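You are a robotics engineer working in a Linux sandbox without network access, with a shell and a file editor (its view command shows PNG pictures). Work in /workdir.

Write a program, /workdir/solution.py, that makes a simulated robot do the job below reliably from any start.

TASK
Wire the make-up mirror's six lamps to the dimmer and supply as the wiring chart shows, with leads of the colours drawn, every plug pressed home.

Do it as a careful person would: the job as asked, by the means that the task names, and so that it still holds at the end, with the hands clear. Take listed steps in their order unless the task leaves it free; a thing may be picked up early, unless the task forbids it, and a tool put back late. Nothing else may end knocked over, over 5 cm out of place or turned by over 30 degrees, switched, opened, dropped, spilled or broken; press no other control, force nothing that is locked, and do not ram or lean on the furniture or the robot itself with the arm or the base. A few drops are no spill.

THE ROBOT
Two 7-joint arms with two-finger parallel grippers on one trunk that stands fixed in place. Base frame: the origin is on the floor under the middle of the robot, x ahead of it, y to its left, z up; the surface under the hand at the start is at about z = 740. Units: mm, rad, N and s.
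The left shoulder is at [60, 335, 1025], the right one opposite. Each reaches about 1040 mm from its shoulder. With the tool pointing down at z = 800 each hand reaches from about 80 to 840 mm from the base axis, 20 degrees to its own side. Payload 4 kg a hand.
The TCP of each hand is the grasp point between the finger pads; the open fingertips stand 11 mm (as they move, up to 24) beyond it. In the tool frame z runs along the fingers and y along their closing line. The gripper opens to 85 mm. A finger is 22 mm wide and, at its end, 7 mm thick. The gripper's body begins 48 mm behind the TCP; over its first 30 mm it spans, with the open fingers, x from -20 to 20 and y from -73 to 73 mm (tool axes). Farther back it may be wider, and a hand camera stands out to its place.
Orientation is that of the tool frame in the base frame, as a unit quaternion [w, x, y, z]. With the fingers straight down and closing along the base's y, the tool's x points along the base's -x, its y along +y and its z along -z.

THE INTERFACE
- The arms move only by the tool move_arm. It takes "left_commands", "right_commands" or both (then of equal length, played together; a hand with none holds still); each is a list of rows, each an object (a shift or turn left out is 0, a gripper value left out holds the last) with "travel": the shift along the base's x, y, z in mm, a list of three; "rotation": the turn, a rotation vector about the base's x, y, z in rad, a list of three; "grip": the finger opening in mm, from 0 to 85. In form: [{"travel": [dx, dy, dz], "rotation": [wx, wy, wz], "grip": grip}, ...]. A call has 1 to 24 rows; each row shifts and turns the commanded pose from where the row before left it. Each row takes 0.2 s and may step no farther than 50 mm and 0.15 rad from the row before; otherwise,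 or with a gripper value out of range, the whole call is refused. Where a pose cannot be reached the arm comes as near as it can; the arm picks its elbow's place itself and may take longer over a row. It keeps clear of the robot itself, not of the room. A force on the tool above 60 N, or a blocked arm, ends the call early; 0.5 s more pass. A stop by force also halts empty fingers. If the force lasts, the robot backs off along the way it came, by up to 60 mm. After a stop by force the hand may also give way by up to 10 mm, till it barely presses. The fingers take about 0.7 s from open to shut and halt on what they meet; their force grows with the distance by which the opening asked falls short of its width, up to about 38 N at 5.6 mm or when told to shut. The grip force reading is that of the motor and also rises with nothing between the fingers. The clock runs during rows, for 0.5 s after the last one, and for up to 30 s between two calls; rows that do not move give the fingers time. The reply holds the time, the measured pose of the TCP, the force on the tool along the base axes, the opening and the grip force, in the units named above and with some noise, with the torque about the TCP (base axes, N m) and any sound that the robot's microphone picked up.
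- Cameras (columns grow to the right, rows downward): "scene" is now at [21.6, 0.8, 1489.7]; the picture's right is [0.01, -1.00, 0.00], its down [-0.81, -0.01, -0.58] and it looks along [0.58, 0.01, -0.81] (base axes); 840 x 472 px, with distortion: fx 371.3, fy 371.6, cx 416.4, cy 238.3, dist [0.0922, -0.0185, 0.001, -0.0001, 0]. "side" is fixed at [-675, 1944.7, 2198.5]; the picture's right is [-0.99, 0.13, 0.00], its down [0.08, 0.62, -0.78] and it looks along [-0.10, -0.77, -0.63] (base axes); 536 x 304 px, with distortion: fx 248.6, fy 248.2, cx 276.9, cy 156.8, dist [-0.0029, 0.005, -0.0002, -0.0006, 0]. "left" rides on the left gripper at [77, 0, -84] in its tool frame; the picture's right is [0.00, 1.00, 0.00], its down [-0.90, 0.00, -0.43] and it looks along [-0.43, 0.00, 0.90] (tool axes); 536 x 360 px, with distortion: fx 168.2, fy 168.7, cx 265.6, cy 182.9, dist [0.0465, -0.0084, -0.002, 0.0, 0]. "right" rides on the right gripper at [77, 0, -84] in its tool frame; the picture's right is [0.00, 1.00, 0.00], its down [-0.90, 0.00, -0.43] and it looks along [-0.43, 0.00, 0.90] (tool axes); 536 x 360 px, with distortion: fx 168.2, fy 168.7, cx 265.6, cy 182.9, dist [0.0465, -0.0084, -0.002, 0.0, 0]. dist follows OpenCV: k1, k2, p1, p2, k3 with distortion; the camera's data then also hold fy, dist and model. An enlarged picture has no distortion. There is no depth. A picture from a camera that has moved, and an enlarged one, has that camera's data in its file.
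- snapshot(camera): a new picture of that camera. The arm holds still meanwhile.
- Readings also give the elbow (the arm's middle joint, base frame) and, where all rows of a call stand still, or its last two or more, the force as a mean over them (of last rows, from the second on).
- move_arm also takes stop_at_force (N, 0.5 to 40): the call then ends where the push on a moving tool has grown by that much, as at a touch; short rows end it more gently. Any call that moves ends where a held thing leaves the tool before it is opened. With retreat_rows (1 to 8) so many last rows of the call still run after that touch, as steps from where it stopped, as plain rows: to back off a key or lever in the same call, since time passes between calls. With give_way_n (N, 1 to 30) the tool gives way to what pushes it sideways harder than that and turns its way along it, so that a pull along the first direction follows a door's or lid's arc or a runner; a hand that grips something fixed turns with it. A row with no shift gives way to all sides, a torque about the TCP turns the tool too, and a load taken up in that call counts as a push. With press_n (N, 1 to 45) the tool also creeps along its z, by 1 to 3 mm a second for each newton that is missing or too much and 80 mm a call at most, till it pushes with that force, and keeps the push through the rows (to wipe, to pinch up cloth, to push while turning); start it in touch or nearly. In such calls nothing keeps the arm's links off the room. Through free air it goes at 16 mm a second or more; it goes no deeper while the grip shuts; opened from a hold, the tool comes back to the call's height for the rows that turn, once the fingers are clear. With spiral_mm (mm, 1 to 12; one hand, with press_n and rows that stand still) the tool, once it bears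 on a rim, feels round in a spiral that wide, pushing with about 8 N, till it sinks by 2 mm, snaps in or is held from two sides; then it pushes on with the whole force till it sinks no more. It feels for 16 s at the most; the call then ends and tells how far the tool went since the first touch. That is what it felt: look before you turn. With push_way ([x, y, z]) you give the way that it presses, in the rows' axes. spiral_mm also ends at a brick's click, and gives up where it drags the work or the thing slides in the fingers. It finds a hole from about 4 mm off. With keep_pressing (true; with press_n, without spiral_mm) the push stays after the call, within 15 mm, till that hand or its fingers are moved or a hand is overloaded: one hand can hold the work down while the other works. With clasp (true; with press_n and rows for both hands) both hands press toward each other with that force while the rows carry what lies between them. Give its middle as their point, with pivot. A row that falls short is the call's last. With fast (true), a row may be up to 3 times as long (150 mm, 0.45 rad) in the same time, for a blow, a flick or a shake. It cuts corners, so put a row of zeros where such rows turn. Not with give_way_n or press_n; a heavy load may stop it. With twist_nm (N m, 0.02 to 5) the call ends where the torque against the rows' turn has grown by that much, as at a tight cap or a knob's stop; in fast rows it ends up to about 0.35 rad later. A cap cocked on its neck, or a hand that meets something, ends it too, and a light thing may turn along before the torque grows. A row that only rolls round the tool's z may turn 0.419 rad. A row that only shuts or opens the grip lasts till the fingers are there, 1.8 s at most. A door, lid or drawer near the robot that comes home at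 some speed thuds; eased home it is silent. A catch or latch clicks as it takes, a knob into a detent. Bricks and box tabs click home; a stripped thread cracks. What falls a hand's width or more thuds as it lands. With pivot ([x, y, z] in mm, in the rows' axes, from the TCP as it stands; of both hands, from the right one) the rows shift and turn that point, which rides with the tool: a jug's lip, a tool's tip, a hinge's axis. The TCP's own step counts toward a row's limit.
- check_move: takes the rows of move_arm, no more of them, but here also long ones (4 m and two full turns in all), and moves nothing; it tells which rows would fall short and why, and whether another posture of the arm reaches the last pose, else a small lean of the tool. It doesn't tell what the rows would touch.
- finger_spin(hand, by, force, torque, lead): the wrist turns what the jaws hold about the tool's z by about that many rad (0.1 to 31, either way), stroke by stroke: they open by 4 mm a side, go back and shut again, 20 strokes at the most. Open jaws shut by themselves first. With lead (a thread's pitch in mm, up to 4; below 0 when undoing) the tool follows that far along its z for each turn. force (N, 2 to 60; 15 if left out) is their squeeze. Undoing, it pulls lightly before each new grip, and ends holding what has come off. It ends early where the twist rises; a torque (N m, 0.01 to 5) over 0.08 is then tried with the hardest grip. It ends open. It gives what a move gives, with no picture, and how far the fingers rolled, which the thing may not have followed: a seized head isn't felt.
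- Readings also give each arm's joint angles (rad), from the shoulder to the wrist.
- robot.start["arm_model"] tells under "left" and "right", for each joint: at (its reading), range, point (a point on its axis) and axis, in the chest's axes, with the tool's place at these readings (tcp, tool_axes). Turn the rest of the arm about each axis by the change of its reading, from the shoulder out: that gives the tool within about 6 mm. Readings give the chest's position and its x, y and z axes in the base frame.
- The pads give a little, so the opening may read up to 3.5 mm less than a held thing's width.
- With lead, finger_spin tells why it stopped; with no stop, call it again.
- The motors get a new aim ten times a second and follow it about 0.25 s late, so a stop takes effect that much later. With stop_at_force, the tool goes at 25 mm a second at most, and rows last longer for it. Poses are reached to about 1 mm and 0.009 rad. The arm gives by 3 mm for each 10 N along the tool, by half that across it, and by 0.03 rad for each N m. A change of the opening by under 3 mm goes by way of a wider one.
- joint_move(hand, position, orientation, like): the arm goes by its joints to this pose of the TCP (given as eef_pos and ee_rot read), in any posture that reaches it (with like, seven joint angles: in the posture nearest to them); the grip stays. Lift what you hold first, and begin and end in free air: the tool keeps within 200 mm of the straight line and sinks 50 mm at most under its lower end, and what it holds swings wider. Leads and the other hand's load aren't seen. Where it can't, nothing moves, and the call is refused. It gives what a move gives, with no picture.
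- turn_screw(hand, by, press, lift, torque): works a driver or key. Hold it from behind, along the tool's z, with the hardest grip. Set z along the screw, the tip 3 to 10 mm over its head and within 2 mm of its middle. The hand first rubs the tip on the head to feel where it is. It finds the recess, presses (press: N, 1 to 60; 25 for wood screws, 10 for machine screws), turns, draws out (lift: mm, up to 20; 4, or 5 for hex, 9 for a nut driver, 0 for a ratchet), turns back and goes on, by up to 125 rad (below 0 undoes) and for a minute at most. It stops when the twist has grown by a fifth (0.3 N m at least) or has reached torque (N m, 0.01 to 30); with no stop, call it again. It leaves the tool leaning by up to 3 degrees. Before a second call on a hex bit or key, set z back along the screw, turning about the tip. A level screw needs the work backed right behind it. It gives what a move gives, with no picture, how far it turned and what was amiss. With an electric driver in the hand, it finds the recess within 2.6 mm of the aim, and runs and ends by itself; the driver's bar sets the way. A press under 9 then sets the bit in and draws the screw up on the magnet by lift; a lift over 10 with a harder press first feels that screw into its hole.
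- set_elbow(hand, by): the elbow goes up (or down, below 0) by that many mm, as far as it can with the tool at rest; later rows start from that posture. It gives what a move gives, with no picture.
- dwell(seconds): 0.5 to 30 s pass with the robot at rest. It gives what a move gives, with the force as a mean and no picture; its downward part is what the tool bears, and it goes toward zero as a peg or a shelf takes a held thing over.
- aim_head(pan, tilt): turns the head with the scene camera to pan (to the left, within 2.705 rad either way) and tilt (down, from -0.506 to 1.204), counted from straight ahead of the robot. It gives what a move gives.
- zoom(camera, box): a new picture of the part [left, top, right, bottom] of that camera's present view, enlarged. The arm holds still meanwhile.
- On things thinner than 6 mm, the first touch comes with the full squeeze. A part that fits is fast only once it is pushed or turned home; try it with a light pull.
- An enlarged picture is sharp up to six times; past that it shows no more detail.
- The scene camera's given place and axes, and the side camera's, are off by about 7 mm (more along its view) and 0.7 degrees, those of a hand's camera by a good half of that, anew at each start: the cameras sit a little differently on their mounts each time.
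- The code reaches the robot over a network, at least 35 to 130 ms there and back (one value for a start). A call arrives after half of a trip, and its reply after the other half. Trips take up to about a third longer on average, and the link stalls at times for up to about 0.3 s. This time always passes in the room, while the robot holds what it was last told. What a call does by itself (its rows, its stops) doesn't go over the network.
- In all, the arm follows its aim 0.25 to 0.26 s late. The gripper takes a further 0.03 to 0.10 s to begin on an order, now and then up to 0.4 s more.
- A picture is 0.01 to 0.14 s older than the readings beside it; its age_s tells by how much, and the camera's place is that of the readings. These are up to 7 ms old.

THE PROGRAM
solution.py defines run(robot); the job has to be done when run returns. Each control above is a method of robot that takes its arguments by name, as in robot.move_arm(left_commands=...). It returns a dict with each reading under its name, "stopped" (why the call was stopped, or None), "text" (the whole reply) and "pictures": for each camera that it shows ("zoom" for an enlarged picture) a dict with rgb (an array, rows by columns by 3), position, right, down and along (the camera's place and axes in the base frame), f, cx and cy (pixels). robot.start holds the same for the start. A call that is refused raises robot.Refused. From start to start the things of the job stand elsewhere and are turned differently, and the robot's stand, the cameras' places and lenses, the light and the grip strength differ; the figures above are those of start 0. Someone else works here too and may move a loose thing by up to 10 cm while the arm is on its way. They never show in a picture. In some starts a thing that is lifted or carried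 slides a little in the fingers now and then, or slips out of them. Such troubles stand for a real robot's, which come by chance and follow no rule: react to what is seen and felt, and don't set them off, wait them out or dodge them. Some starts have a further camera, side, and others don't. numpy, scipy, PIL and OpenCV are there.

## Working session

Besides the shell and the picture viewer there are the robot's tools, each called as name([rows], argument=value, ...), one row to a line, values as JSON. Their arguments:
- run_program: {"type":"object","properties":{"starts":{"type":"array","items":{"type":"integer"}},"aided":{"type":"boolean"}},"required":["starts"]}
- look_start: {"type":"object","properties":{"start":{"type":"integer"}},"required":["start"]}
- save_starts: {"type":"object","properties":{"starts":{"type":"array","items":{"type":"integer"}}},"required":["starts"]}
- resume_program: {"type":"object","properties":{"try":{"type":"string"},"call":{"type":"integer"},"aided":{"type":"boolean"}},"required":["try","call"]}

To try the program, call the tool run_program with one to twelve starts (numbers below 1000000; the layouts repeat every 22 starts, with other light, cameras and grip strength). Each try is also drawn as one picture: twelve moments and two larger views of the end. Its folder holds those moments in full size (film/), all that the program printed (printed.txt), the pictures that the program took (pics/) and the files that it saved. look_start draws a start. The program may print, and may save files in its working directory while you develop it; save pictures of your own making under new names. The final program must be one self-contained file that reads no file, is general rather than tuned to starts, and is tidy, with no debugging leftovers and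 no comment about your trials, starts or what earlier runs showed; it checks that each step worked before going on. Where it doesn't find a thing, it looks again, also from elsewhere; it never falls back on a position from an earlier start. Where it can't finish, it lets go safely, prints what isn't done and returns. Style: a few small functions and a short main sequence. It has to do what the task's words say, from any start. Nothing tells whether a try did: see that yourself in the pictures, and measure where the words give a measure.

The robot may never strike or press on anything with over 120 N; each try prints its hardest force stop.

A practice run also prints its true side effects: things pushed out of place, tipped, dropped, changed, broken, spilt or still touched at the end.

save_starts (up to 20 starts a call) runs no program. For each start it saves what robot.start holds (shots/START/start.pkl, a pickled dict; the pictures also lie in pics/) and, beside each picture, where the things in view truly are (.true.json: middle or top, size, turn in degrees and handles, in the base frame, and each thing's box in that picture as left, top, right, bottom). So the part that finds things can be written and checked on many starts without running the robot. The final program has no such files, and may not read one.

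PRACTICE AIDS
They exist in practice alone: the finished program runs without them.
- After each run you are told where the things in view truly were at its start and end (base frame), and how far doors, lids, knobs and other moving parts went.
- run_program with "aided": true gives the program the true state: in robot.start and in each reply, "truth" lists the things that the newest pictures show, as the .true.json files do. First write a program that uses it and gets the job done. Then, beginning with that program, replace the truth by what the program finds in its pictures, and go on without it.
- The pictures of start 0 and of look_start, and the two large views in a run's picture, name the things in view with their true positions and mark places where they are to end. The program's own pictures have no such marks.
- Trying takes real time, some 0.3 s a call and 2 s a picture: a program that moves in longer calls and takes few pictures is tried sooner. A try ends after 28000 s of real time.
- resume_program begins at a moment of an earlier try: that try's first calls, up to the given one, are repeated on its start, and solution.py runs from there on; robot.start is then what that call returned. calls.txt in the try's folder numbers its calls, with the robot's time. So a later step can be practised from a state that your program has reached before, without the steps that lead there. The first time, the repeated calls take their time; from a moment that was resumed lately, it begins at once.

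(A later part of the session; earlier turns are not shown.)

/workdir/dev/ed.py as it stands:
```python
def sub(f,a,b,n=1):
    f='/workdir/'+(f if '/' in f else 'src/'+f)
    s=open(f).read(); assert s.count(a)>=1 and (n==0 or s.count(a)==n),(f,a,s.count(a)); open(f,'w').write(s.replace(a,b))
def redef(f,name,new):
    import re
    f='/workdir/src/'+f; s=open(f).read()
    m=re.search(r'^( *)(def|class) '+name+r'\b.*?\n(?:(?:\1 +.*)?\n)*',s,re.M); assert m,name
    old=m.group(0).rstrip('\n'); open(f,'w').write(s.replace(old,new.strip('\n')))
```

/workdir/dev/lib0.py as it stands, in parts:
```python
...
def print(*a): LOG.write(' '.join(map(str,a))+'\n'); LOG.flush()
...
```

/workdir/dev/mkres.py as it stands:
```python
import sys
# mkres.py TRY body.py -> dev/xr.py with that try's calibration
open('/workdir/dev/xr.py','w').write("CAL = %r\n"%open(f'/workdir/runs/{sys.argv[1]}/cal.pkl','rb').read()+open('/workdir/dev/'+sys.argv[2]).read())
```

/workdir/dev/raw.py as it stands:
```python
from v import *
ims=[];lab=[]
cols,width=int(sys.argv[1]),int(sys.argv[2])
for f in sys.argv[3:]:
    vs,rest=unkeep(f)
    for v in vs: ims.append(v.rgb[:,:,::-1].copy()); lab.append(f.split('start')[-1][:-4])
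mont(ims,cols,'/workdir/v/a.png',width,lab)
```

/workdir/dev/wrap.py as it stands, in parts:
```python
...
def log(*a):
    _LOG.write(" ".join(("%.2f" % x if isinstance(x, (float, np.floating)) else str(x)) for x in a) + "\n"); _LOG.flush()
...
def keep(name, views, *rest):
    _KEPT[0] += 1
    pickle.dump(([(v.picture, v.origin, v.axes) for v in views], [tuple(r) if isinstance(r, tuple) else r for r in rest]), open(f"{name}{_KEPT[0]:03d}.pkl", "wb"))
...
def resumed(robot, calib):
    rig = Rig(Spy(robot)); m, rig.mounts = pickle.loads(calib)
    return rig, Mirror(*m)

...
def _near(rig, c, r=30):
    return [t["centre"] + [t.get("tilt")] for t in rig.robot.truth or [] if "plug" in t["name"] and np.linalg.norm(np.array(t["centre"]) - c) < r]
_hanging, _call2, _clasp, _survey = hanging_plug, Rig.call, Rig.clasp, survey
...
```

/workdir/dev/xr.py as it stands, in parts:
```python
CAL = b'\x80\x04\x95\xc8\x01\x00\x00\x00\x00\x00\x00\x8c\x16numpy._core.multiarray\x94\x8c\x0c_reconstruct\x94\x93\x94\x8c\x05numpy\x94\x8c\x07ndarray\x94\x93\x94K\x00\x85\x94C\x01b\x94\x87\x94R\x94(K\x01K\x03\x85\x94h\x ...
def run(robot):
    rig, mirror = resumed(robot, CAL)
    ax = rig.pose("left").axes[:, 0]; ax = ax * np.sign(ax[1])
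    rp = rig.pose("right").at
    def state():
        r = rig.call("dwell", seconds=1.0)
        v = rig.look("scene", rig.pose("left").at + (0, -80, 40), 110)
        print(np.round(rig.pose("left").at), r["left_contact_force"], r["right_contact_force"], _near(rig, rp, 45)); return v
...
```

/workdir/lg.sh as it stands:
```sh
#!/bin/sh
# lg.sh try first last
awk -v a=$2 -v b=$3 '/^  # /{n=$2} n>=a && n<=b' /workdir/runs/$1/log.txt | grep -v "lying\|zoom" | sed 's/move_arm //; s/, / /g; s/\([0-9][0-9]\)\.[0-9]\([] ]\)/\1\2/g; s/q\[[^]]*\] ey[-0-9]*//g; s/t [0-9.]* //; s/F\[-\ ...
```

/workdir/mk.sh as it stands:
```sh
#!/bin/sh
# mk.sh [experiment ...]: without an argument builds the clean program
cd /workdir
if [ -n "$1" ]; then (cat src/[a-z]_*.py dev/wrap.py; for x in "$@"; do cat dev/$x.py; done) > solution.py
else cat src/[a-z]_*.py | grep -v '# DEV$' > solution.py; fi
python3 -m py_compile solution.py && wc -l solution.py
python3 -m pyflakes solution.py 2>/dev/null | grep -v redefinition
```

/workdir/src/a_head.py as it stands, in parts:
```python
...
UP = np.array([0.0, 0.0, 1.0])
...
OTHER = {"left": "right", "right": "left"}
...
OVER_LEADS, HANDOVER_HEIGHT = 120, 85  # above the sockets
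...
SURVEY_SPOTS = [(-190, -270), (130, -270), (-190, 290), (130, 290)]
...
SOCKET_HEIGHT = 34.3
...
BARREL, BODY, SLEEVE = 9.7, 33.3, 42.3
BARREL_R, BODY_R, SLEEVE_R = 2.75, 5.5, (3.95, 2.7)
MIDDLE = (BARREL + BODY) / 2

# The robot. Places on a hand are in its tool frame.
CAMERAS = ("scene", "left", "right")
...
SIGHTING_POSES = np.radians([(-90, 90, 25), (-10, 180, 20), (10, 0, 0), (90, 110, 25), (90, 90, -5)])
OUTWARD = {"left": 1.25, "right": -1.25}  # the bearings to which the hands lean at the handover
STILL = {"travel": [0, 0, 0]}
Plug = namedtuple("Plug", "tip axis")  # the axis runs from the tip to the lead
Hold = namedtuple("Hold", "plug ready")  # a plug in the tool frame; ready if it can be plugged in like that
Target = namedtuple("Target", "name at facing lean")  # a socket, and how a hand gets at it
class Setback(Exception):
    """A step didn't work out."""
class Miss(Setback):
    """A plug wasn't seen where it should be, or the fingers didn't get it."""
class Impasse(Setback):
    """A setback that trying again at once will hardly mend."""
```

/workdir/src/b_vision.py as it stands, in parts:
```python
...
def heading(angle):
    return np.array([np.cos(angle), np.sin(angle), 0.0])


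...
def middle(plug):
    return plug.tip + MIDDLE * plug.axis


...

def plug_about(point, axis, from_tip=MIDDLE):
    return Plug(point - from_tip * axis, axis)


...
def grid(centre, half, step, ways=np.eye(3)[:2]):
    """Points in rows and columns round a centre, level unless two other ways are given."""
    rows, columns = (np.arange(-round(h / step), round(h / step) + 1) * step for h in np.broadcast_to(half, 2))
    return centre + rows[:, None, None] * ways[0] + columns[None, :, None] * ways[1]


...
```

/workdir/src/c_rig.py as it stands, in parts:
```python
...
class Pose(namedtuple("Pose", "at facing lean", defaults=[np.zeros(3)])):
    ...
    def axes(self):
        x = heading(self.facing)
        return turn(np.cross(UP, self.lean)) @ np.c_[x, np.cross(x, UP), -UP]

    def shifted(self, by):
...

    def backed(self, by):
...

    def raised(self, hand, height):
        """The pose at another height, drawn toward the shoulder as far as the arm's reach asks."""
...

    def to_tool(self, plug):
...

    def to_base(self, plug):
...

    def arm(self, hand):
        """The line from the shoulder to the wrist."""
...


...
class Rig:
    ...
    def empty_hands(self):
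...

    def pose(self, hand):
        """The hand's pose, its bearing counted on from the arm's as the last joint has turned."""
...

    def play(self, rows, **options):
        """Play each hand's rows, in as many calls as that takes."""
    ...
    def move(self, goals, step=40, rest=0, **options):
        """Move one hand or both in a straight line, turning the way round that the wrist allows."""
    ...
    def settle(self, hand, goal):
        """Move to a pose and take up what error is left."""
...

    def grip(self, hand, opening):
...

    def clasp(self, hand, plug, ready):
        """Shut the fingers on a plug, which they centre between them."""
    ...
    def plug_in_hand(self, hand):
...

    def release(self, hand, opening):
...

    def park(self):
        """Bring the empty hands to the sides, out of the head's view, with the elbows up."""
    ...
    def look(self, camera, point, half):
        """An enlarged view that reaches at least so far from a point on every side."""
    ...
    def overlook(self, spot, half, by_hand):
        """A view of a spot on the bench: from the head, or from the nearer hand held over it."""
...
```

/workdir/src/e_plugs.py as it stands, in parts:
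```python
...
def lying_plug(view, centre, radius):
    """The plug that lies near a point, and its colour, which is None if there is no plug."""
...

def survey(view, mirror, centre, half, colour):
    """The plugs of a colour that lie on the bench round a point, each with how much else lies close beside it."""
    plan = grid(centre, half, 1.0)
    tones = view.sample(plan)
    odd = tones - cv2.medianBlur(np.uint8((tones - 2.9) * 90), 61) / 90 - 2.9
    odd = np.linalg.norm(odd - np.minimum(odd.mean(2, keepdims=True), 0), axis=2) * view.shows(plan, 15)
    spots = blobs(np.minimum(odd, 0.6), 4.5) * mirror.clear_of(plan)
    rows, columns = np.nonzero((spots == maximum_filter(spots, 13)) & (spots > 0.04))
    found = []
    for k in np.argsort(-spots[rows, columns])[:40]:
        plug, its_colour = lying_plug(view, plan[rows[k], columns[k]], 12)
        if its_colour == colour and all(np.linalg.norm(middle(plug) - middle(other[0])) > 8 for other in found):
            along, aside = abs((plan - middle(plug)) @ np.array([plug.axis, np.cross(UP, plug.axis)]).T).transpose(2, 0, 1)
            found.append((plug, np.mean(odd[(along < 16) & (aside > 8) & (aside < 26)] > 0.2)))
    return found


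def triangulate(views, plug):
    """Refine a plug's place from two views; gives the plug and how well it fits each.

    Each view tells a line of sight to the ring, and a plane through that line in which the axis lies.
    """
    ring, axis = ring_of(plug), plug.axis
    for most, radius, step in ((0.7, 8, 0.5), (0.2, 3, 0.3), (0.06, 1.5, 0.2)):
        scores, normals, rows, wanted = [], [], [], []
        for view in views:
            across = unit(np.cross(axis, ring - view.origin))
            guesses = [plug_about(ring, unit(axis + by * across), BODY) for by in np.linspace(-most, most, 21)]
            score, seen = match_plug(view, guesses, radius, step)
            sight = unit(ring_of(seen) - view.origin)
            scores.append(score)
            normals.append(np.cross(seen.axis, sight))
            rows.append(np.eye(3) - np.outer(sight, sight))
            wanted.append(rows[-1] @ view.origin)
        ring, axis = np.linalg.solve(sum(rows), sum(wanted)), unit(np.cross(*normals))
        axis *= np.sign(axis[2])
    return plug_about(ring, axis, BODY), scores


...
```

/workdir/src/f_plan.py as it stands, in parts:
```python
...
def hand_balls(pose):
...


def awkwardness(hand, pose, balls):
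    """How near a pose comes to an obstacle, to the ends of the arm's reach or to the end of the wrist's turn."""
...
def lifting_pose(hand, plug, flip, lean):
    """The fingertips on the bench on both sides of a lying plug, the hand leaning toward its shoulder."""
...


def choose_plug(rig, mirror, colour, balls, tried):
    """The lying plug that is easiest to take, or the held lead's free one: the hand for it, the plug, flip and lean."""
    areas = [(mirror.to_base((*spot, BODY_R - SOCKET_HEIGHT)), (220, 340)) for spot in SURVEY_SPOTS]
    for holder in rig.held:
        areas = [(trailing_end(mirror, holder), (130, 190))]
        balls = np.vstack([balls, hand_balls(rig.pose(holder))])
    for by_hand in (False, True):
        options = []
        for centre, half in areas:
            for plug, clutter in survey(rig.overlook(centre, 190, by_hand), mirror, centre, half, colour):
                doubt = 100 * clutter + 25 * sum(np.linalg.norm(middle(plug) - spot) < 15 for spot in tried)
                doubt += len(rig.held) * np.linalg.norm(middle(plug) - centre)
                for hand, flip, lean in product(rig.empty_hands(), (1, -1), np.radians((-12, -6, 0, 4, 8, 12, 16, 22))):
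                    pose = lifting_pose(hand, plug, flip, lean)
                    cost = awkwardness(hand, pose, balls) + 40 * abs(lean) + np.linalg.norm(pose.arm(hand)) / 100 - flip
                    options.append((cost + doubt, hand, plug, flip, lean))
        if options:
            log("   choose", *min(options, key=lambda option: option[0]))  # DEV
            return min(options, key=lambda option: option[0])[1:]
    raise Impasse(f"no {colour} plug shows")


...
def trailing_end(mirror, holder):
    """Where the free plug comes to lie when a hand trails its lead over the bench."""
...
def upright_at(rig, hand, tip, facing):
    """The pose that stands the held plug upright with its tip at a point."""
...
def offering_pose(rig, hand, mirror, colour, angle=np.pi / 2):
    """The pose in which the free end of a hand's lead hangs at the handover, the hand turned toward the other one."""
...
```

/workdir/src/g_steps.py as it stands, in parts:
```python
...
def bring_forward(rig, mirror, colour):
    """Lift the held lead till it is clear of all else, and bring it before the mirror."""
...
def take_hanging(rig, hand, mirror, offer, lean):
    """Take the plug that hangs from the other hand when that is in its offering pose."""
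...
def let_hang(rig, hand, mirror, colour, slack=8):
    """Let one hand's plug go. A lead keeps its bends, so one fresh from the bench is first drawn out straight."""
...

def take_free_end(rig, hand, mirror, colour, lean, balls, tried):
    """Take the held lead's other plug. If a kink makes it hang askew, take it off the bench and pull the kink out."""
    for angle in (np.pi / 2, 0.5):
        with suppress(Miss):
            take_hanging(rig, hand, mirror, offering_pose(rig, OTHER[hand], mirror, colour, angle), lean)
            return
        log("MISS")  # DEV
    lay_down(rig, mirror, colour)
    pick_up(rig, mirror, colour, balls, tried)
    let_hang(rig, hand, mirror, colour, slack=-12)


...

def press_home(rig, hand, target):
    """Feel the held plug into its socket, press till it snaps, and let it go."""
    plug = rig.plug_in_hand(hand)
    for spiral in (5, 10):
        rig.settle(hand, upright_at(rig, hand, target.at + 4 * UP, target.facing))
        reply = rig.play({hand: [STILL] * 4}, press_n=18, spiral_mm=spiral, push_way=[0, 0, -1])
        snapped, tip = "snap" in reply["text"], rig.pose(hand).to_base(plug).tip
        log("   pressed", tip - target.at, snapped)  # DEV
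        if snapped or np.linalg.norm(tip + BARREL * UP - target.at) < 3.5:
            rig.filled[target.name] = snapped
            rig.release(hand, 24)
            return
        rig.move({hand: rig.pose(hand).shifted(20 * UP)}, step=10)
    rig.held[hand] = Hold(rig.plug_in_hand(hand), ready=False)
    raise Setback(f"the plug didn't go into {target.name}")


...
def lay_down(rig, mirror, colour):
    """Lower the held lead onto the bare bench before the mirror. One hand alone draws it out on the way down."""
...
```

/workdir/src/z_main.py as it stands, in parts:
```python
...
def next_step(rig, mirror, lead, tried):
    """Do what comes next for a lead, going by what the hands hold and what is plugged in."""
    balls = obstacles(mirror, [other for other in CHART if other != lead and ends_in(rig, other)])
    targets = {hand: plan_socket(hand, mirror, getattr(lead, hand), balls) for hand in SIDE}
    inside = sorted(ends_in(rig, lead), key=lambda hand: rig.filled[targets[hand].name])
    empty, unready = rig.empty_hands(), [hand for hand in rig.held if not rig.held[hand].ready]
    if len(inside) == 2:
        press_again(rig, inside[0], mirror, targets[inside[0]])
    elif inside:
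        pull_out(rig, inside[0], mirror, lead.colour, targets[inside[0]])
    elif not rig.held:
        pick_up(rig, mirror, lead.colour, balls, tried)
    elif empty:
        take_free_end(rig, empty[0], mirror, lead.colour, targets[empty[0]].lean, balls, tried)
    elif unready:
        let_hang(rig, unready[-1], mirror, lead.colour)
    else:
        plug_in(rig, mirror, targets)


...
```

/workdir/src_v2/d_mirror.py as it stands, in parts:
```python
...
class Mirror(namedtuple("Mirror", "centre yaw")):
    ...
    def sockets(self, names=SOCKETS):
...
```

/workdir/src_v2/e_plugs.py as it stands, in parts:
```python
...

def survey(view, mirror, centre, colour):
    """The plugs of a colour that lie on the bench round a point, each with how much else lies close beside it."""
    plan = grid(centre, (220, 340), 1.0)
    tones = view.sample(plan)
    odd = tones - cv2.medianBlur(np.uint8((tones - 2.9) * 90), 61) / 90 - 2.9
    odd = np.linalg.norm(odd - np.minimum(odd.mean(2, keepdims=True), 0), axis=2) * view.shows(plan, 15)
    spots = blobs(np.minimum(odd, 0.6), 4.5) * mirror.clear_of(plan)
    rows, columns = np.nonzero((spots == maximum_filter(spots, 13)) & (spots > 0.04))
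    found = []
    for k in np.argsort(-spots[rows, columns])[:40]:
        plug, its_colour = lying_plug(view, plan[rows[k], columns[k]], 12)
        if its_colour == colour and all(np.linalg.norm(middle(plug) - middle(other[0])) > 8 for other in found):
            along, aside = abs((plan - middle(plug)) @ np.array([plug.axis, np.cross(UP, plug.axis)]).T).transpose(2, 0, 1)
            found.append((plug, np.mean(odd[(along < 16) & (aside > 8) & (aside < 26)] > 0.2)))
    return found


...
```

run_program(starts=[4], aided=true)

```text
start 4: the program ran to its end; ended at 831 s after 421 calls; force stops 0; side effects: ml white2 a is still touched; ml white2 is still touched; picture: runs/029_start4/film.png
truly, at the start (base frame, mm): red link lead middle [787.0, 277.0, 743.0]; red barrel plug middle [744.0, 214.0, 745.0], turned -23.0 degrees; red barrel plug middle [786.0, 201.0, 745.0], turned 170.0 degrees; blue link lead middle [634.0, 338.0, 742.0]; blue barrel plug middle [613.0, 244.0, 745.0], turned 1.0 degrees; blue barrel plug middle [657.0, 245.0, 745.0], turned 180.0 degrees; white link lead middle [428.0, 233.0, 743.0]; white barrel plug middle [430.0, 162.0, 745.0], turned 16.0 degrees; white barrel plug middle [472.0, 177.0, 745.0], turned -154.0 degrees; white link lead middle [475.0, -397.0, 743.0]; white barrel plug middle [439.0, -336.0, 745.0], turned 17.0 degrees; white barrel plug middle [481.0, -326.0, 745.0], turned -173.0 degrees; white link lead middle [547.0, -438.0, 743.0]; white barrel plug middle [534.0, -368.0, 745.0], turned -3.0 degrees; white barrel plug middle [577.0, -373.0, 745.0], turned 168.0 degrees; white link lead middle [695.0, -469.0, 743.0]
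truly, at the end (base frame, mm): red link lead middle [787.0, 277.0, 743.0]; red barrel plug middle [744.0, 214.0, 745.0], turned -23.0 degrees; red barrel plug middle [786.0, 201.0, 745.0], turned 170.0 degrees; blue link lead middle [634.0, 338.0, 742.0]; blue barrel plug middle [613.0, 244.0, 745.0], turned 1.0 degrees; blue barrel plug middle [657.0, 245.0, 745.0], turned 180.0 degrees; white link lead middle [769.0, -184.0, 845.0]; white barrel plug middle [748.0, -170.0, 786.0], turned 176.0 degrees; white barrel plug middle [748.0, -215.0, 786.0], turned -138.0 degrees; white link lead middle [414.0, 17.0, 750.0]; white barrel plug middle [403.0, 83.0, 749.0], turned -101.0 degrees; white barrel plug middle [364.0, 55.0, 746.0], turned 0.0 degrees; white link lead middle [424.0, -57.0, 980.0]; white barrel plug middle [398.0, -105.0, 1009.0], turned -141.0 degrees; white barrel plug middle [413.0, -58.0, 887.0], turned 101.0 degrees; white link lead middle [695.0, -469.0, 743.0]
5 IN to 4 OUT: injected slip right
5 IN to 4 OUT: stopped in row 10 (left hand): the held thing left the tool; the commanded pose is now the measured one
6 IN to 5 OUT: injected slip left
6 IN to 5 OUT: the plug didn't go into 5 OUT
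6 IN to 5 OUT: stopped in row 7 (left hand): the held thing left the tool; the commanded pose is now the measured one
Can't go on: dev stop
Not done: white lead from 6 IN to 5 OUT, blue lead from 3 OUT to 4 IN, red lead from supply OUT to dimmer IN, white lead from dimmer OUT to 1 IN, white lead from 1 OUT to 2 IN, white lead from 2 OUT to 3 IN
```

```bash
cd /workdir; cat /tmp/s.txt | tail; grep -v "lying\|zoom\|watch" runs/029_start4/log.txt | awk '/^  # /{n=$2; if ($0 ~ /stopped|heard|short|leant/) {sub(/ [LR] \[.*ey-?[0-9]*/,""); print}; next} {print n, $0}' | sed 's/  */ /g; s/gap 0//; s/the commanded.*//' | cut -c1-130 | sed -n '/LEAD.*6 IN/,$p' | head -120
```

```text
022_start4/surv002.pkl [ 662.07 -406.02  745.99] 91.26198035450378
022_start10/surv011.pkl [ 751.61 -154.55  746.16] 154.70854141955587
022_start10/surv011.pkl [ 794.99 -161.49  746.16] 180.14890301816686
022_start10/surv011.pkl [ 565.27 -170.44  746.16] 57.33067587279638
022_start10/surv011.pkl [ 609.5  -172.06  746.16] 101.58684475716669
025_start52/surv029.pkl [ 822.89 -223.23  745.77] 205.9149549910625
025_start52/surv029.pkl [ 779.94 -214.63  745.77] 163.33398955768166
025_start52/surv029.pkl [ 671.5  -169.4   745.77] 78.57875738825685
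025_start52/surv029.pkl [ 713.09 -184.11  745.77] 104.82942788260802
found 439
121 LEAD Lead(colour='white', left='6 IN', right='5 OUT')
122 choose 3.77 right Plug(tip=array([ 535.29, -348.28, 746.01]), axis=array([-0.1 , -0.99, 0. ])) 1 0.00
136 INHAND right [ 0.7 -0.4 0.9 0. ] t 243.20
140 hanging [-13.56 2.6 -1.06] [0.16 0.16 0.97] 0.72 0.68 
144 hanging [ 0. -0.15 -0.02] [0.17 0.16 0.97] 0.71 0.74 
148 INHAND left [ 1.5 0.3 -1. 0.3] t 264.80
155 hanging [-5.09 6.49 7.05] [-0.1 -0.21 0.97] 0.68 0.71 
159 hanging [ 0.02 0.04 -0.16] [-0.09 -0.22 0.97] 0.73 0.70 
163 INHAND right [1.1 0.5 0.4 1.6] t 290.80
164 INJECT 1 plug_in 3 call 164
167 SETBACK injected slip left
173 hanging [17.42 -8.65 15.82] [0.2 0.91 0.35] 0.31 0.50 
173 MISS
178 hanging [52.03 30.28 19.71] [0.1 0.53 0.84] 0.36 0.35 
178 MISS
186 choose 53.77 left Plug(tip=array([370.37, -22.09, 746.01]), axis=array([0.38, 0.93, 0. ])) 1 0.00
197 INHAND left [ 2.5 -0.3 0.5 0. ] t 357.10
 # 203 move_arm t 372.90 ['heard: thud']
207 hanging [19.64 -6.23 6.97] [0.01 0.42 0.91] 0.38 0.38 
207 MISS
212 hanging [50.46 29.95 21.77] [0.09 0.55 0.83] 0.37 0.36 
212 MISS
220 choose 73.99 left Plug(tip=array([378.8 , 44.4 , 746.01]), axis=array([-0.67, -0.74, 0. ])) 1 0.00
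231 INHAND left [-1.6 0. 0.8 0.1] t 430.00
 # 236 move_arm t 441.70 ['heard: thud']
239 SLID right [ 1.6 -0.5 -0.1 6.5] t 448.50
240 hanging [ 12.52 -20.58 3.79] [0.04 0.55 0.84] 0.66 0.69 
244 hanging [ 0.2 -0.19 -0.47] [0.04 0.54 0.84] 0.67 0.78 
248 INHAND left [ 1. 0.3 -1.2 0.8] t 461.50
 # 254 move_arm t 473.60 {'press_n': 18} ['the left tool went since the first touch: [0.3, 0.3, -6.4]', 'heard: snap', 'stopped in
254 pressed [ 1.2 -0.93 -10.08] True
 # 257 move_arm t 491.50 {'press_n': 18} ['the right tool went since the first touch: [-1.2, 4.0, -18.3]', 'stopped in row 4 (righ
257 SLID right [-2.1 -0.1 -7. 68. ] t 491.50
257 pressed [ 0.06 3.75 -18.58] False
260 pressed [ -2.92 10.86 -19.03] False
261 SETBACK the plug didn't go into 5 OUT
 # 273 move_arm t 537.50 {'stop_at_force': 30} ['heard: pop']
273 INHAND left [0.3 0.1 0.8 0.9] t 537.50
278 hanging [-7.96 4.14 44.51] [-0.47 -0.04 0.88] 0.42 0.25 
278 MISS
283 hanging [-16.79 5.48 14.07] [-0.11 -0.57 0.81] 0.51 0.55 
283 MISS
290 choose 63.77 right Plug(tip=array([437.2 , -34.49, 746.01]), axis=array([-0.31, -0.95, 0. ])) 1 0.00
301 INHAND right [ 0.7 -0.4 0.5 0. ] t 593.00
 # 307 move_arm t 609.00 ['heard: thud']
311 hanging [-19.93 -55.83 31.69] [ 0.44 -0.75 0.5 ] 0.22 0.29 
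311 MISS
316 hanging [-13.84 3.35 16.07] [-0.25 -0.4 0.88] 0.53 0.48 
321 hanging [-0.65 -0.14 1.52] [-0.22 -0.44 0.87] 0.68 0.66 
 # 325 move_arm t 638.60 {'stop_at_force': 3} ["stopped in row 5 (left hand): the force on the tool changed by as much as was aske
325 INHAND right [ 1.5 -0.5 1.3 -0.1] t 638.60
330 hanging [ 11.03 -10.36 31.17] [-0.21 0.57 0.79] 0.36 0.74 
330 MISS
335 hanging [55.72 35.19 34.94] [0.29 0.39 0.87] 0.31 0.24 
335 MISS
342 choose 79.54 left Plug(tip=array([377.07, -20.03, 746.01]), axis=array([-0.21, 0.98, 0. ])) 1 0.00
353 INHAND left [ 0.4 -0.2 -2.8 -17.7] t 694.20
 # 359 move_arm t 710.20 ['heard: thud']
363 hanging [ 10.39 -14.97 26.42] [-0.11 0.7 0.7 ] 0.65 0.68 
363 MISS
368 hanging [-26.99 55.05 49.64] [0.57 0.8 0.2 ] 0.23 0.31 
368 MISS
376 choose 44.90 left Plug(tip=array([407.43, 82.46, 746.01]), axis=array([ 0.04, -1. , 0. ])) 1 0.00
379 SLID right [2.3 0.7 1.4 3.2] t 754.30
 # 387 move_arm t 766.10 ['stopped in row 7 (left hand): the held thing left the tool; 
387 SETBACK stopped in row 7 (left hand): the held thing left the tool; 
391 hanging [ 13.55 -12.83 27.96] [-0.01 0.74 0.67] 0.64 0.73 
391 MISS
396 hanging [ 75.29 31.43 -19.53] [-0.56 -0.04 0.83] 0.44 0.27 
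396 MISS
403 choose 30.72 left Plug(tip=array([444.12, 58.68, 746.01]), axis=array([-0.13, -0.99, 0. ])) 1 0.00
414 INHAND left [ 0. -0.1 -1. -5. ] t 818.00
 # 419 move_arm t 830.00 ['heard: thud']
```

```bash
cd /workdir && ./lg.sh 029_start4 195 205; ./lg.sh 029_start4 232 238; ./lg.sh 029_start4 250 257 130; ./lg.sh 029_start4 355 360; cd dev; R=../runs/029_start4; ls $R/*.pkl | sed 's/.*\/\([a-z]*\)\([0-9]*\).pkl/\2\1/' | sort | sed -n 25,75p | tr '\n' ' '
```

```text
 # 195 L [377 -4.0 765] w21 {'stop_at_force': 12} 
 # 196 L [377 -4.1 765] w10 
 # 197 L [377 -3.4 925] w10 R [415 -205 925] w10 
 INHAND left [ 2.5 -0.3 0.5 0. ] t 357.10
 # 198 L [396 -4.0 924] w10 R [396 -204 924] w10 
 # 199 L [396 85 1060] w10 R [396 -71 983] w10 
 # 200 L [395 80 955] w10 R [395 -94 1031] w10 
 # 201 L [398 113 937] w10 {'stop_at_force': 3} 
 # 202 L [398 114 937] w10 {'stop_at_force': 3} 
 # 203 L [398 114 937] w70 ['heard: thud']
 # 204 L [398 153 955] w70 
 # 205 L [398 153 956] w70 
 # 232 L [397 28 924] w10 R [396 -200 923] w10 
 # 233 L [396 84 1060] w10 R [394 -70 983] w10 
 # 234 L [398 82 954] w10 R [398 -95 1032] w10 
 # 235 L [393 113 941] w10 {'stop_at_force': 3} 
 # 236 L [394 113 941] w70 ['heard: thud']
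 # 237 L [393 153 961] w70 
 # 238 L [392 153 961] w70 
 # 250 L [744 -31 845] w10 R [745 -100 849] w10 
 # 251 L [747 -36 824] w10 
 # 252 L [748 -38 823] w10 
 # 253 L [746 -39 824] w10 
 # 254 L [747 -39 809] w10 {'press_n': 18} ['the left tool went since the first touch: [0.3 0.3 -6.4]' 'heard: snap' 'stopped in r
 pressed [ 1.2 -0.93 -10.08] True
 # 255 L [747 -39 809] w23 
 # 256 R [744 -95 822] w10 
 # 257 R [743 -91 800] w10 {'press_n': 18} ['the right tool went since the first touch: [-1.2 4.0 -18]' 'stopped in row 4 (right h
 SLID right [-2.1 -0.1 -7. 68. ] t 491.50
 pressed [ 0.06 3.75 -18.58] False
 # 355 L [395 79 1047] w10 R [394 -77 978] w10 
 # 356 L [396 85 1058] w10 R [394 -66 981] w10 
 # 357 L [395 83 951] w10 R [395 -97 1031] w10 
 # 358 L [398 116 939] w10 {'stop_at_force': 3} 
 # 359 L [398 116 939] w70 ['heard: thud']
 # 360 L [398 156 959] w70 
025hang 026hang 027hang 028surv 029close 030hang 031hang 032surv 033close 034hang 035hang 036hang 037hang 038surv 039close 040hang 041hang 042hang 043hang 044hang 045surv 046close 047hang 048hang 049surv 050close 051hang 052hang 053surv 054close 055end cal 
```

```bash
cd /workdir/dev; R=../runs/029_start4; python3 raw.py 6 330 $R/hang02[67].pkl $R/hang03[014].pkl $R/hang04[0378].pkl; grep "# \(201\|202\|235\|358\) " $R/log.txt | cut -c1-90
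```

```text
  # 201 move_arm t 370.60 L [398.6, 113.3, 937.7] F[0.2, -0.3, -0.5] w10.6 q[0.1, 0.3, -0.
  # 202 move_arm t 371.40 L [398.3, 114.3, 937.7] F[-1.1, 0.6, -0.5] w10.6 q[0.1, 0.3, -0.
  # 235 move_arm t 440.50 L [393.9, 113.6, 941.7] F[0.2, 0.0, 0.4] w10.5 q[-0.4, 0.4, -0.7
  # 358 move_arm t 708.80 L [398.4, 116.6, 939.2] F[-0.6, 0.6, 0.1] w10.4 q[0.4, 0.3, 0.2,
```

View /workdir/v/a.png

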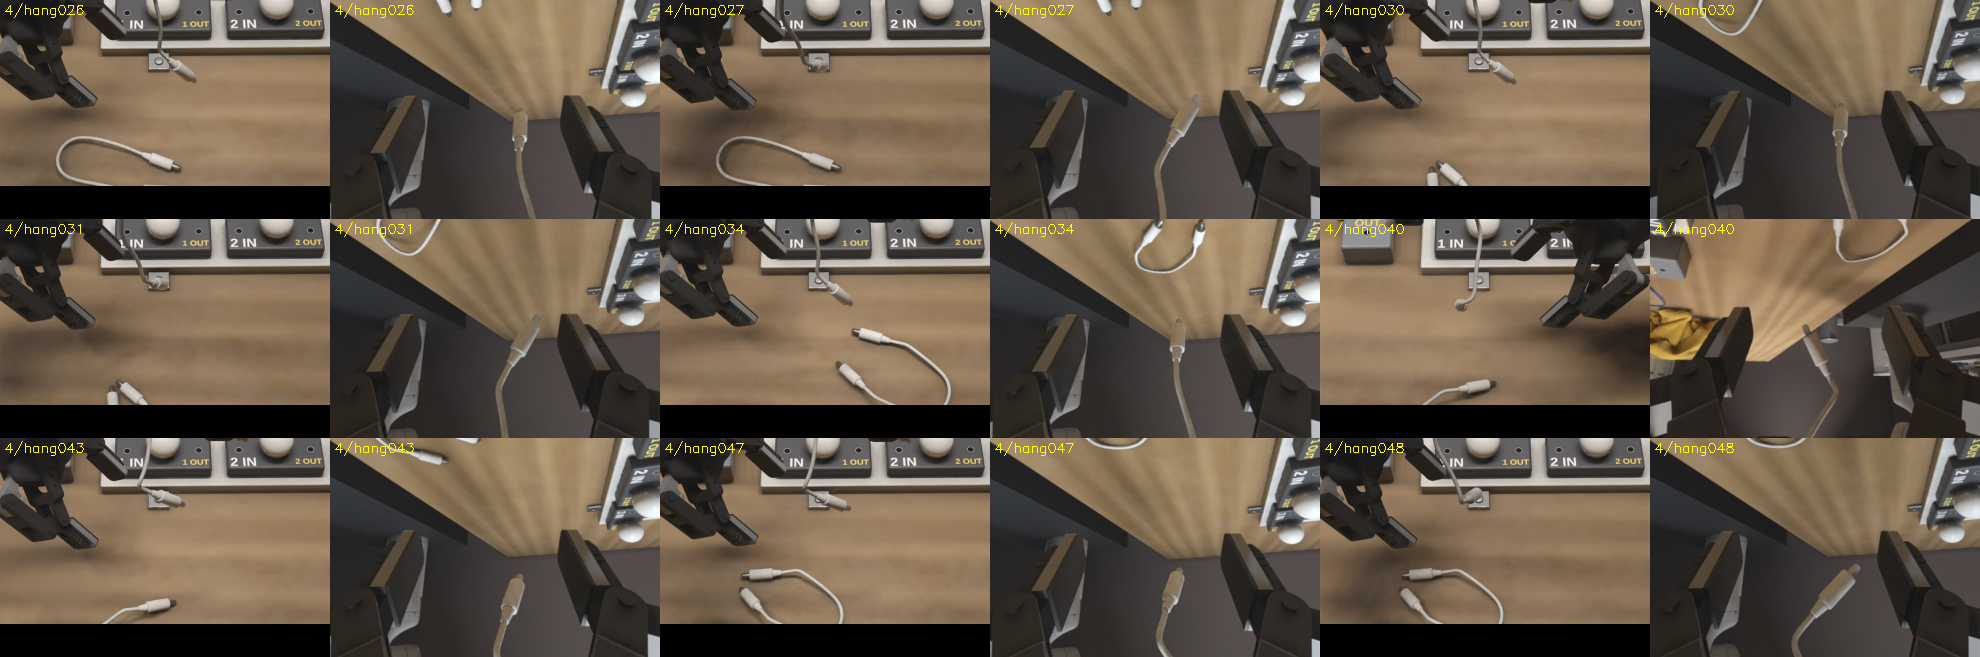

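```bash
cd /workdir && cat > dev/r2.py <<'P'
def run(robot):
    rig, mirror = resumed(robot, CAL)
    hand = "right"; p0 = rig.pose(hand); out = heading(p0.facing); s = mirror.sockets(["5 OUT"])[0]
    keep("pre", [rig.look(c, s + 15 * UP, 45) for c in CAMERAS])
    print(np.round(s, 1), np.round(p0.at, 1), _near(rig, s + 25 * UP, 25))
    for off in (0, 2, -2, 4, -4, 6, -6, 8, -8):
        p = p0.shifted(off * out)
        rig.settle(hand, p); a = rig.pose(hand).at
        r = rig.move({hand: p.shifted(-12 * UP)}, step=0.8, stop_at_force=3)
        b = rig.pose(hand).at
        print(off, round((a - p0.at) @ out, 1), np.round([(b - p0.at) @ out, (b - p0.at)[2]], 1), r["right_contact_force"], _near(rig, s + 25 * UP, 25), "snap" in r["text"])
        if "snap" in r["text"]: break
        rig.move({hand: p}, step=3)
P
python3 dev/mkres.py 029_start4 r2.py; ./mk.sh xr
```

```text
1054 solution.py
```

resume_program(try="029_start4", call=256, aided=true)

```text
start 4: the program ran to its end; ended at 529 s after 41 calls; force stops 0; side effects: ml white2 a is still touched; ml white0 is still touched; picture: runs/030_start4/film.png
truly, at the start (base frame, mm): red link lead middle [787.0, 277.0, 743.0]; red barrel plug middle [744.0, 214.0, 745.0], turned -23.0 degrees; red barrel plug middle [786.0, 201.0, 745.0], turned 170.0 degrees; blue link lead middle [634.0, 338.0, 742.0]; blue barrel plug middle [613.0, 244.0, 745.0], turned 1.0 degrees; blue barrel plug middle [657.0, 245.0, 745.0], turned 180.0 degrees; white link lead middle [428.0, 233.0, 743.0]; white barrel plug middle [430.0, 162.0, 745.0], turned 16.0 degrees; white barrel plug middle [472.0, 177.0, 745.0], turned -154.0 degrees; white link lead middle [475.0, -397.0, 743.0]; white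 barrel plug middle [439.0, -336.0, 745.0], turned 17.0 degrees; white barrel plug middle [481.0, -326.0, 745.0], turned -173.0 degrees; white link lead middle [547.0, -438.0, 743.0]; white barrel plug middle [534.0, -368.0, 745.0], turned -3.0 degrees; white barrel plug middle [577.0, -373.0, 745.0], turned 168.0 degrees; white link lead middle [695.0, -469.0, 743.0]
truly, at the end (base frame, mm): red link lead middle [787.0, 277.0, 743.0]; red barrel plug middle [744.0, 214.0, 745.0], turned -23.0 degrees; red barrel plug middle [786.0, 201.0, 745.0], turned 170.0 degrees; blue link lead middle [634.0, 338.0, 742.0]; blue barrel plug middle [613.0, 244.0, 745.0], turned 1.0 degrees; blue barrel plug middle [657.0, 245.0, 745.0], turned 180.0 degrees; white link lead middle [769.0, -184.0, 845.0]; white barrel plug middle [748.0, -170.0, 786.0], turned 176.0 degrees; white link lead middle [373.0, -98.0, 746.0]; white barrel plug middle [431.0, -55.0, 746.0], turned 162.0 degrees; white barrel plug middle [385.0, -32.0, 747.0], turned -64.0 degrees; white link lead middle [782.0, -63.0, 839.0]; white barrel plug middle [751.0, -85.0, 798.0], turned 166.0 degrees; white barrel plug middle [748.0, -45.0, 786.0], turned 161.0 degrees; white link lead middle [695.0, -469.0, 743.0]; white barrel plug middle [663.0, -405.0, 745.0], turned 12.0 degrees
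[746.6 -90.2 774.8] [744.3 -95.9 822.6] [[747.0, -91.0, 799.0, 7]]
0 0.0 [ 0.3 -3.9] [-0.1, 0.3, -0.1] [[746.0, -91.0, 795.0, 7]] False
2 2.2 [ 1.5 -3.9] [0.1, 0.9, -0.2] [[746.0, -93.0, 795.0, 7]] False
-2 -2.1 [-3.5 -5.9] [1.1, 0.8, 0.4] [[749.0, -88.0, 793.0, 4]] False
4 4.8 [ 5.1 -3.8] [-0.2, -0.7, 0.3] [[744.0, -95.0, 795.0, 4]] False
-4 -4.0 [-4.6 -6.5] [0.7, 0.0, -0.2] [[749.0, -87.0, 793.0, 7]] False
6 6.4 [ 5.4 -3.7] [0.5, -0.1, 1.0] [[745.0, -97.0, 795.0, 7]] False
-6 -6.8 [-6.9 -4.1] [-0.9, -0.4, 0.6] [[751.0, -86.0, 795.0, 7]] False
8 8.5 [ 9.3 -3.8] [0.2, 0.3, 0.7] [[743.0, -100.0, 795.0, 7]] False
-8 -7.4 [-8.  -3.8] [-0.2, -1.2, 0.8] [[751.0, -85.0, 795.0, 7]] False
```

```bash
cd /workdir && cat > dev/r2.py <<'P'
def run(robot):
    rig, mirror = resumed(robot, CAL)
    hand = "right"; p0 = rig.pose(hand); out = heading(p0.facing); s = mirror.sockets(["5 OUT"])[0]
    for off, n in ((0, 2), (0, 3), (3, 3), (-9, 3), (0, 4), (3, 4), (0, 5), (0, 6)):
        p = p0.shifted(off * out)
        rig.settle(hand, p); t = rig.state["time"]
        r = rig.play({hand: [STILL] * 4}, press_n=n, spiral_mm=9, push_way=[0, 0, -1])
        b = rig.pose(hand).at
        print(off, n, round(r["time"] - t, 1), np.round([(b - p0.at) @ out, (b - p0.at)[2]], 1), r.get("the right tool went since the first touch"), _near(rig, s + 25 * UP, 25), "snap" in r["text"], (r["stopped"] or "")[30:50])
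        if "snap" in r["text"]: break
        rig.move({hand: rig.pose(hand).shifted(8 * UP)}, step=3)
P
python3 dev/mkres.py 029_start4 r2.py; ./mk.sh xr
```

```text
1052 solution.py
```

resume_program(try="029_start4", call=256, aided=true)

```text
start 4: the program ran to its end; ended at 602 s after 35 calls; force stops 0; side effects: ml white2 a is still touched; ml white0 is still touched; picture: runs/031_start4/film.png
truly, at the start (base frame, mm): red link lead middle [787.0, 277.0, 743.0]; red barrel plug middle [744.0, 214.0, 745.0], turned -23.0 degrees; red barrel plug middle [786.0, 201.0, 745.0], turned 170.0 degrees; blue link lead middle [634.0, 338.0, 742.0]; blue barrel plug middle [613.0, 244.0, 745.0], turned 1.0 degrees; blue barrel plug middle [657.0, 245.0, 745.0], turned 180.0 degrees; white link lead middle [428.0, 233.0, 743.0]; white barrel plug middle [430.0, 162.0, 745.0], turned 16.0 degrees; white barrel plug middle [472.0, 177.0, 745.0], turned -154.0 degrees; white link lead middle [475.0, -397.0, 743.0]; white barrel plug middle [439.0, -336.0, 745.0], turned 17.0 degrees; white barrel plug middle [481.0, -326.0, 745.0], turned -173.0 degrees; white link lead middle [547.0, -438.0, 743.0]; white barrel plug middle [534.0, -368.0, 745.0], turned -3.0 degrees; white barrel plug middle [577.0, -373.0, 745.0], turned 168.0 degrees; white link lead middle [695.0, -469.0, 743.0]
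truly, at the end (base frame, mm): red link lead middle [787.0, 277.0, 743.0]; red barrel plug middle [744.0, 214.0, 745.0], turned -23.0 degrees; red barrel plug middle [786.0, 201.0, 745.0], turned 170.0 degrees; blue link lead middle [634.0, 338.0, 742.0]; blue barrel plug middle [613.0, 244.0, 745.0], turned 1.0 degrees; blue barrel plug middle [657.0, 245.0, 745.0], turned 180.0 degrees; white link lead middle [771.0, -185.0, 844.0]; white barrel plug middle [748.0, -170.0, 786.0], turned 176.0 degrees; white barrel plug middle [748.0, -215.0, 786.0], turned -138.0 degrees; white link lead middle [373.0, -98.0, 746.0]; white barrel plug middle [431.0, -55.0, 746.0], turned 162.0 degrees; white barrel plug middle [385.0, -32.0, 747.0], turned -64.0 degrees; white link lead middle [777.0, -73.0, 838.0]; white barrel plug middle [747.0, -91.0, 790.0], turned 163.0 degrees; white barrel plug middle [748.0, -45.0, 786.0], turned 161.0 degrees; white link lead middle [695.0, -469.0, 743.0]
0 2 7.6 [-3.4 -5.7] [1.8, 2.8, -1.7] [[749.0, -88.0, 793.0, 4]] False  it sank and bears a
0 3 13.3 [ 1.7 -6.8] [-0.8, -1.9, -2.4] [[747.0, -92.0, 792.0, 7]] False  it sank and bears a
3 3 6.8 [ 1.  -6.8] [0.9, 1.5, -0.9] [[747.0, -92.0, 793.0, 6]] False  it sank and bears a
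-9 3 17.6 [-4.7 -4.3] [-6.2, -0.8, 0.0] [[746.0, -84.0, 795.0, 6]] False 
0 4 10.3 [ 2.3 -8.5] [-2.5, -1.6, -2.6] [[746.0, -92.0, 791.0, 10]] False  it sank and bears a
3 4 6.2 [ 1.4 -7.7] [1.3, 0.9, -1.1] [[747.0, -92.0, 792.0, 7]] False  it sank and bears a
0 5 17.7 [ -0.7 -10.2] [-0.9, 1.4, -3.3] [[747.0, -90.0, 790.0, 4]] False 
0 6 17.8 [  0.4 -11.4] [-0.4, 0.2, -3.3] [[747.0, -91.0, 790.0, 5]] False
```

```bash
cd /workdir && python3 - <<'P'
import sys; sys.path.insert(0,'dev')
from ed import *
redef('g_steps.py','press_home','''
def feel_for_hole(rig, hand, target):
    """Dab the held plug down, along the line on which it can have slid in the fingers, till its tip dips in."""
    pose, heights = upright_at(rig, hand, target.at, target.facing), {}

    def dab(aside):
        above = pose.shifted(aside * heading(target.facing) + (max(heights.values(), default=2) + 5) * UP)
        rig.settle(hand, above)
        rig.move({hand: above.shifted(-16 * UP)}, step=0.9, stop_at_force=3)
        heights[aside] = rig.pose(hand).at[2] - pose.at[2]
        log("   dab", aside, heights[aside])  # DEV

    dab(0)
    if abs(heights[0] + DIP) < 1.2:
        return
    for aside in (-3, 3, -6, 6, -9, 9, -12, 12):
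        dab(aside)
        if aside > 0 and np.ptp(list(heights.values())) > DIP / 2:
            dab(min(heights, key=heights.get))
            return
    dab(0)


def press_home(rig, hand, target):
    """Feel the held plug into its socket, press till it snaps, and let it go."""
    plug = rig.plug_in_hand(hand)
    for force in (18, 24):
        feel_for_hole(rig, hand, target)
        reply = rig.play({hand: [STILL] * 4}, press_n=force, spiral_mm=4, push_way=[0, 0, -1])
        snapped, tip = "snap" in reply["text"], rig.pose(hand).to_base(plug).tip
        log("   pressed", tip - target.at, snapped)  # DEV
        if snapped or np.linalg.norm(tip + BARREL * UP - target.at) < 3.5:
            rig.filled[target.name] = snapped
            rig.release(hand, 24)
            return
        rig.move({hand: rig.pose(hand).shifted(20 * UP)}, step=10)
    rig.held[hand] = Hold(rig.plug_in_hand(hand), ready=False)
    raise Setback(f"the plug didn't go into {target.name}")
''')
sub('a_head.py','MIDDLE = (BARREL + BODY) / 2\n','MIDDLE = (BARREL + BODY) / 2\nDIP = 3.0  # how far its round tip goes into a socket before it has to be pushed\n')
redef('f_plan.py','choose_plug','''
def choose_grasp(rig, plugs, balls):
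    """The easiest way to take one of some lying plugs, each given with a cost: the hand, the plug, flip and lean."""
    options = []
    for (plug, cost), hand, flip, lean in product(plugs, rig.empty_hands(), (1, -1), LIFTING_LEANS):
        pose = lifting_pose(hand, plug, flip, lean)
        cost += awkwardness(hand, pose, balls) + 40 * abs(lean) + np.linalg.norm(pose.arm(hand)) / 100 - flip
        options.append((cost, hand, plug, flip, lean))
    log("   choose", *min(options, key=lambda option: option[0]))  # DEV
    return min(options, key=lambda option: option[0])[1:]
''')
sub('a_head.py','OUTWARD =','LIFTING_LEANS = np.radians((-12, -6, 0, 4, 8, 12, 16, 22))\nOUTWARD =')
sub('e_plugs.py','def survey(view, mirror, centre, half, colour):','def survey(view, mirror, centre, colour):')
sub('e_plugs.py','grid(centre, half, 1.0)','grid(centre, (220, 340), 1.0)')
sub('dev/wrap.py','def survey(view, mirror, centre, half, colour):\n    r = _survey(view, mirror, centre, half, colour)','def survey(view, mirror, centre, colour):\n    r = _survey(view, mirror, centre, colour)')
sub('e_plugs.py','its_colour == colour and all(np.linalg.norm(middle(plug) - middle(other[0])) > 8 for other in found):','its_colour == colour and not times_among(plug, [other for other, _ in found]):')
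sub('b_vision.py','''def plug_about(''','''def times_among(plug, others):
    return sum(np.linalg.norm(middle(plug) - middle(other)) < 9 for other in others)


def plug_about(''')
sub('e_plugs.py','''def triangulate(''','''def search_bench(rig, mirror, spots, colour, but=()):
    """Survey round some spots with the head, and with a hand's camera if that shows no plug of the colour."""
    for by_hand in (False, True):
        found = [pair for spot in spots for pair in survey(rig.overlook(spot, 190, by_hand), mirror, spot, colour)]
        found = [(plug, clutter) for plug, clutter in found if not times_among(plug, but)]
        if found:
            return found
    raise Impasse(f"no {colour} plug shows")


def triangulate(''')
redef('g_steps.py','pick_up','''
def pick_up(rig, mirror, colour, hand, plug, flip, lean):
    """Look closely at a lying plug, take it, and lift its lead off the bench."""
    pose = lifting_pose(hand, plug, flip, lean)
    rig.grip(hand, 50)
    rig.move({hand: pose.backed(60).raised(hand, mirror.centre[2] + OVER_LEADS + 60)})
    rig.move({hand: pose.backed(60)}, rest=4)
    plug, its_colour = lying_plug(rig.look(hand, middle(plug), 50), middle(plug), 12)
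    if its_colour != colour:
        raise Miss("the plug isn't where it lay")
    pose = lifting_pose(hand, plug, np.sign(plug.axis @ pose.axes[:, 0]), lean)
    rig.grip(hand, 22)
    rig.settle(hand, pose.backed(14))
    rig.move({hand: pose}, step=4, rest=1, stop_at_force=12)
    rig.clasp(hand, plug, ready=False)
    bring_forward(rig, mirror, colour)


def fetch_lead(rig, mirror, colour, balls, tried):
    """Pick up the lead of a colour that lies most freely, rather by a plug that hasn't been tried."""
    rig.park()
    spots = mirror.to_base([(*spot, BODY_R - SOCKET_HEIGHT) for spot in SURVEY_SPOTS])
    plugs = [(plug, 100 * clutter + 25 * times_among(plug, tried)) for plug, clutter in search_bench(rig, mirror, spots, colour)]
    grasp = choose_grasp(rig, plugs, balls)
    tried.append(grasp[1])
    pick_up(rig, mirror, colour, *grasp)
''')
redef('g_steps.py','take_free_end','''
def straighten(rig, hand, mirror, colour, balls):
    """Trail the other hand's lead on the bench, where its free plug lies flat; take that and pull the kinks out."""
    rig.park()
    end = trailing_end(mirror, OTHER[hand])
    strays = [plug for plug, _ in survey(rig.look("scene", end, 190), mirror, end, colour)]
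    lay_down(rig, mirror, colour)
    plugs = [(plug, np.linalg.norm(middle(plug) - end)) for plug, _ in search_bench(rig, mirror, [end], colour, strays)]
    pick_up(rig, mirror, colour, *choose_grasp(rig, plugs, np.vstack([balls, hand_balls(rig.pose(OTHER[hand]))])))
    let_hang(rig, hand, mirror, colour, slack=-12)


def take_free_end(rig, hand, mirror, colour, lean, balls):
    """Take the held lead's other plug. If that hangs askew whichever way the lead is turned, straighten the lead."""
    for angle in (np.pi / 2, 0.5):
        with suppress(Miss):
            take_hanging(rig, hand, mirror, offering_pose(rig, OTHER[hand], mirror, colour, angle), lean)
            return
        log("MISS")  # DEV
    straighten(rig, hand, mirror, colour, balls)
''')
sub('z_main.py','.lean, balls, tried)','.lean, balls)')
sub('z_main.py','pick_up(rig, mirror, lead.colour, balls, tried)','fetch_lead(rig, mirror, lead.colour, balls, tried)')
P
cat > dev/r2.py <<'P'
def run(robot):
    rig, mirror = resumed(robot, CAL)
    hand = "right"; p0 = rig.pose(hand); s = mirror.sockets(["5 OUT"])[0]
    rig.held[hand] = Hold(p0.to_tool(Plug(s + 4 * UP, UP)), True)
    try: press_home(rig, hand, Target("5 OUT", s, p0.facing, 0.68))
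    except Setback as e: print(e)
    print(rig.filled, _near(rig, s + 15 * UP, 25))
P
python3 dev/mkres.py 029_start4 r2.py; ./mk.sh xr
```

```text
1091 solution.py
```

resume_program(try="029_start4", call=256, aided=true)

```text
start 4: the program ran to its end; ended at 510 s after 22 calls; force stops 0; side effects: ml white0 is still touched; picture: runs/032_start4/film.png
truly, at the start (base frame, mm): red link lead middle [787.0, 277.0, 743.0]; red barrel plug middle [744.0, 214.0, 745.0], turned -23.0 degrees; red barrel plug middle [786.0, 201.0, 745.0], turned 170.0 degrees; blue link lead middle [634.0, 338.0, 742.0]; blue barrel plug middle [613.0, 244.0, 745.0], turned 1.0 degrees; blue barrel plug middle [657.0, 245.0, 745.0], turned 180.0 degrees; white link lead middle [428.0, 233.0, 743.0]; white barrel plug middle [430.0, 162.0, 745.0], turned 16.0 degrees; white barrel plug middle [472.0, 177.0, 745.0], turned -154.0 degrees; white link lead middle [475.0, -397.0, 743.0]; white barrel plug middle [439.0, -336.0, 745.0], turned 17.0 degrees; white barrel plug middle [481.0, -326.0, 745.0], turned -173.0 degrees; white link lead middle [547.0, -438.0, 743.0]; white barrel plug middle [534.0, -368.0, 745.0], turned -3.0 degrees; white barrel plug middle [577.0, -373.0, 745.0], turned 168.0 degrees; white link lead middle [695.0, -469.0, 743.0]
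truly, at the end (base frame, mm): red link lead middle [787.0, 277.0, 743.0]; red barrel plug middle [744.0, 214.0, 745.0], turned -23.0 degrees; red barrel plug middle [786.0, 201.0, 745.0], turned 170.0 degrees; blue link lead middle [634.0, 338.0, 742.0]; blue barrel plug middle [613.0, 244.0, 745.0], turned 1.0 degrees; blue barrel plug middle [657.0, 245.0, 745.0], turned 180.0 degrees; white link lead middle [773.0, -187.0, 843.0]; white barrel plug middle [748.0, -170.0, 786.0], turned 176.0 degrees; white link lead middle [373.0, -98.0, 746.0]; white barrel plug middle [431.0, -55.0, 746.0], turned 162.0 degrees; white barrel plug middle [385.0, -32.0, 747.0], turned -64.0 degrees; white link lead middle [779.0, -69.0, 834.0]; white barrel plug middle [748.0, -89.0, 786.0], turned 163.0 degrees; white barrel plug middle [748.0, -45.0, 786.0], turned 161.0 degrees; white link lead middle [695.0, -469.0, 743.0]; white barrel plug middle [663.0, -405.0, 745.0], turned 12.0 degrees
{'5 OUT': True} [[748.0, -89.0, 786.0, 3]]
```

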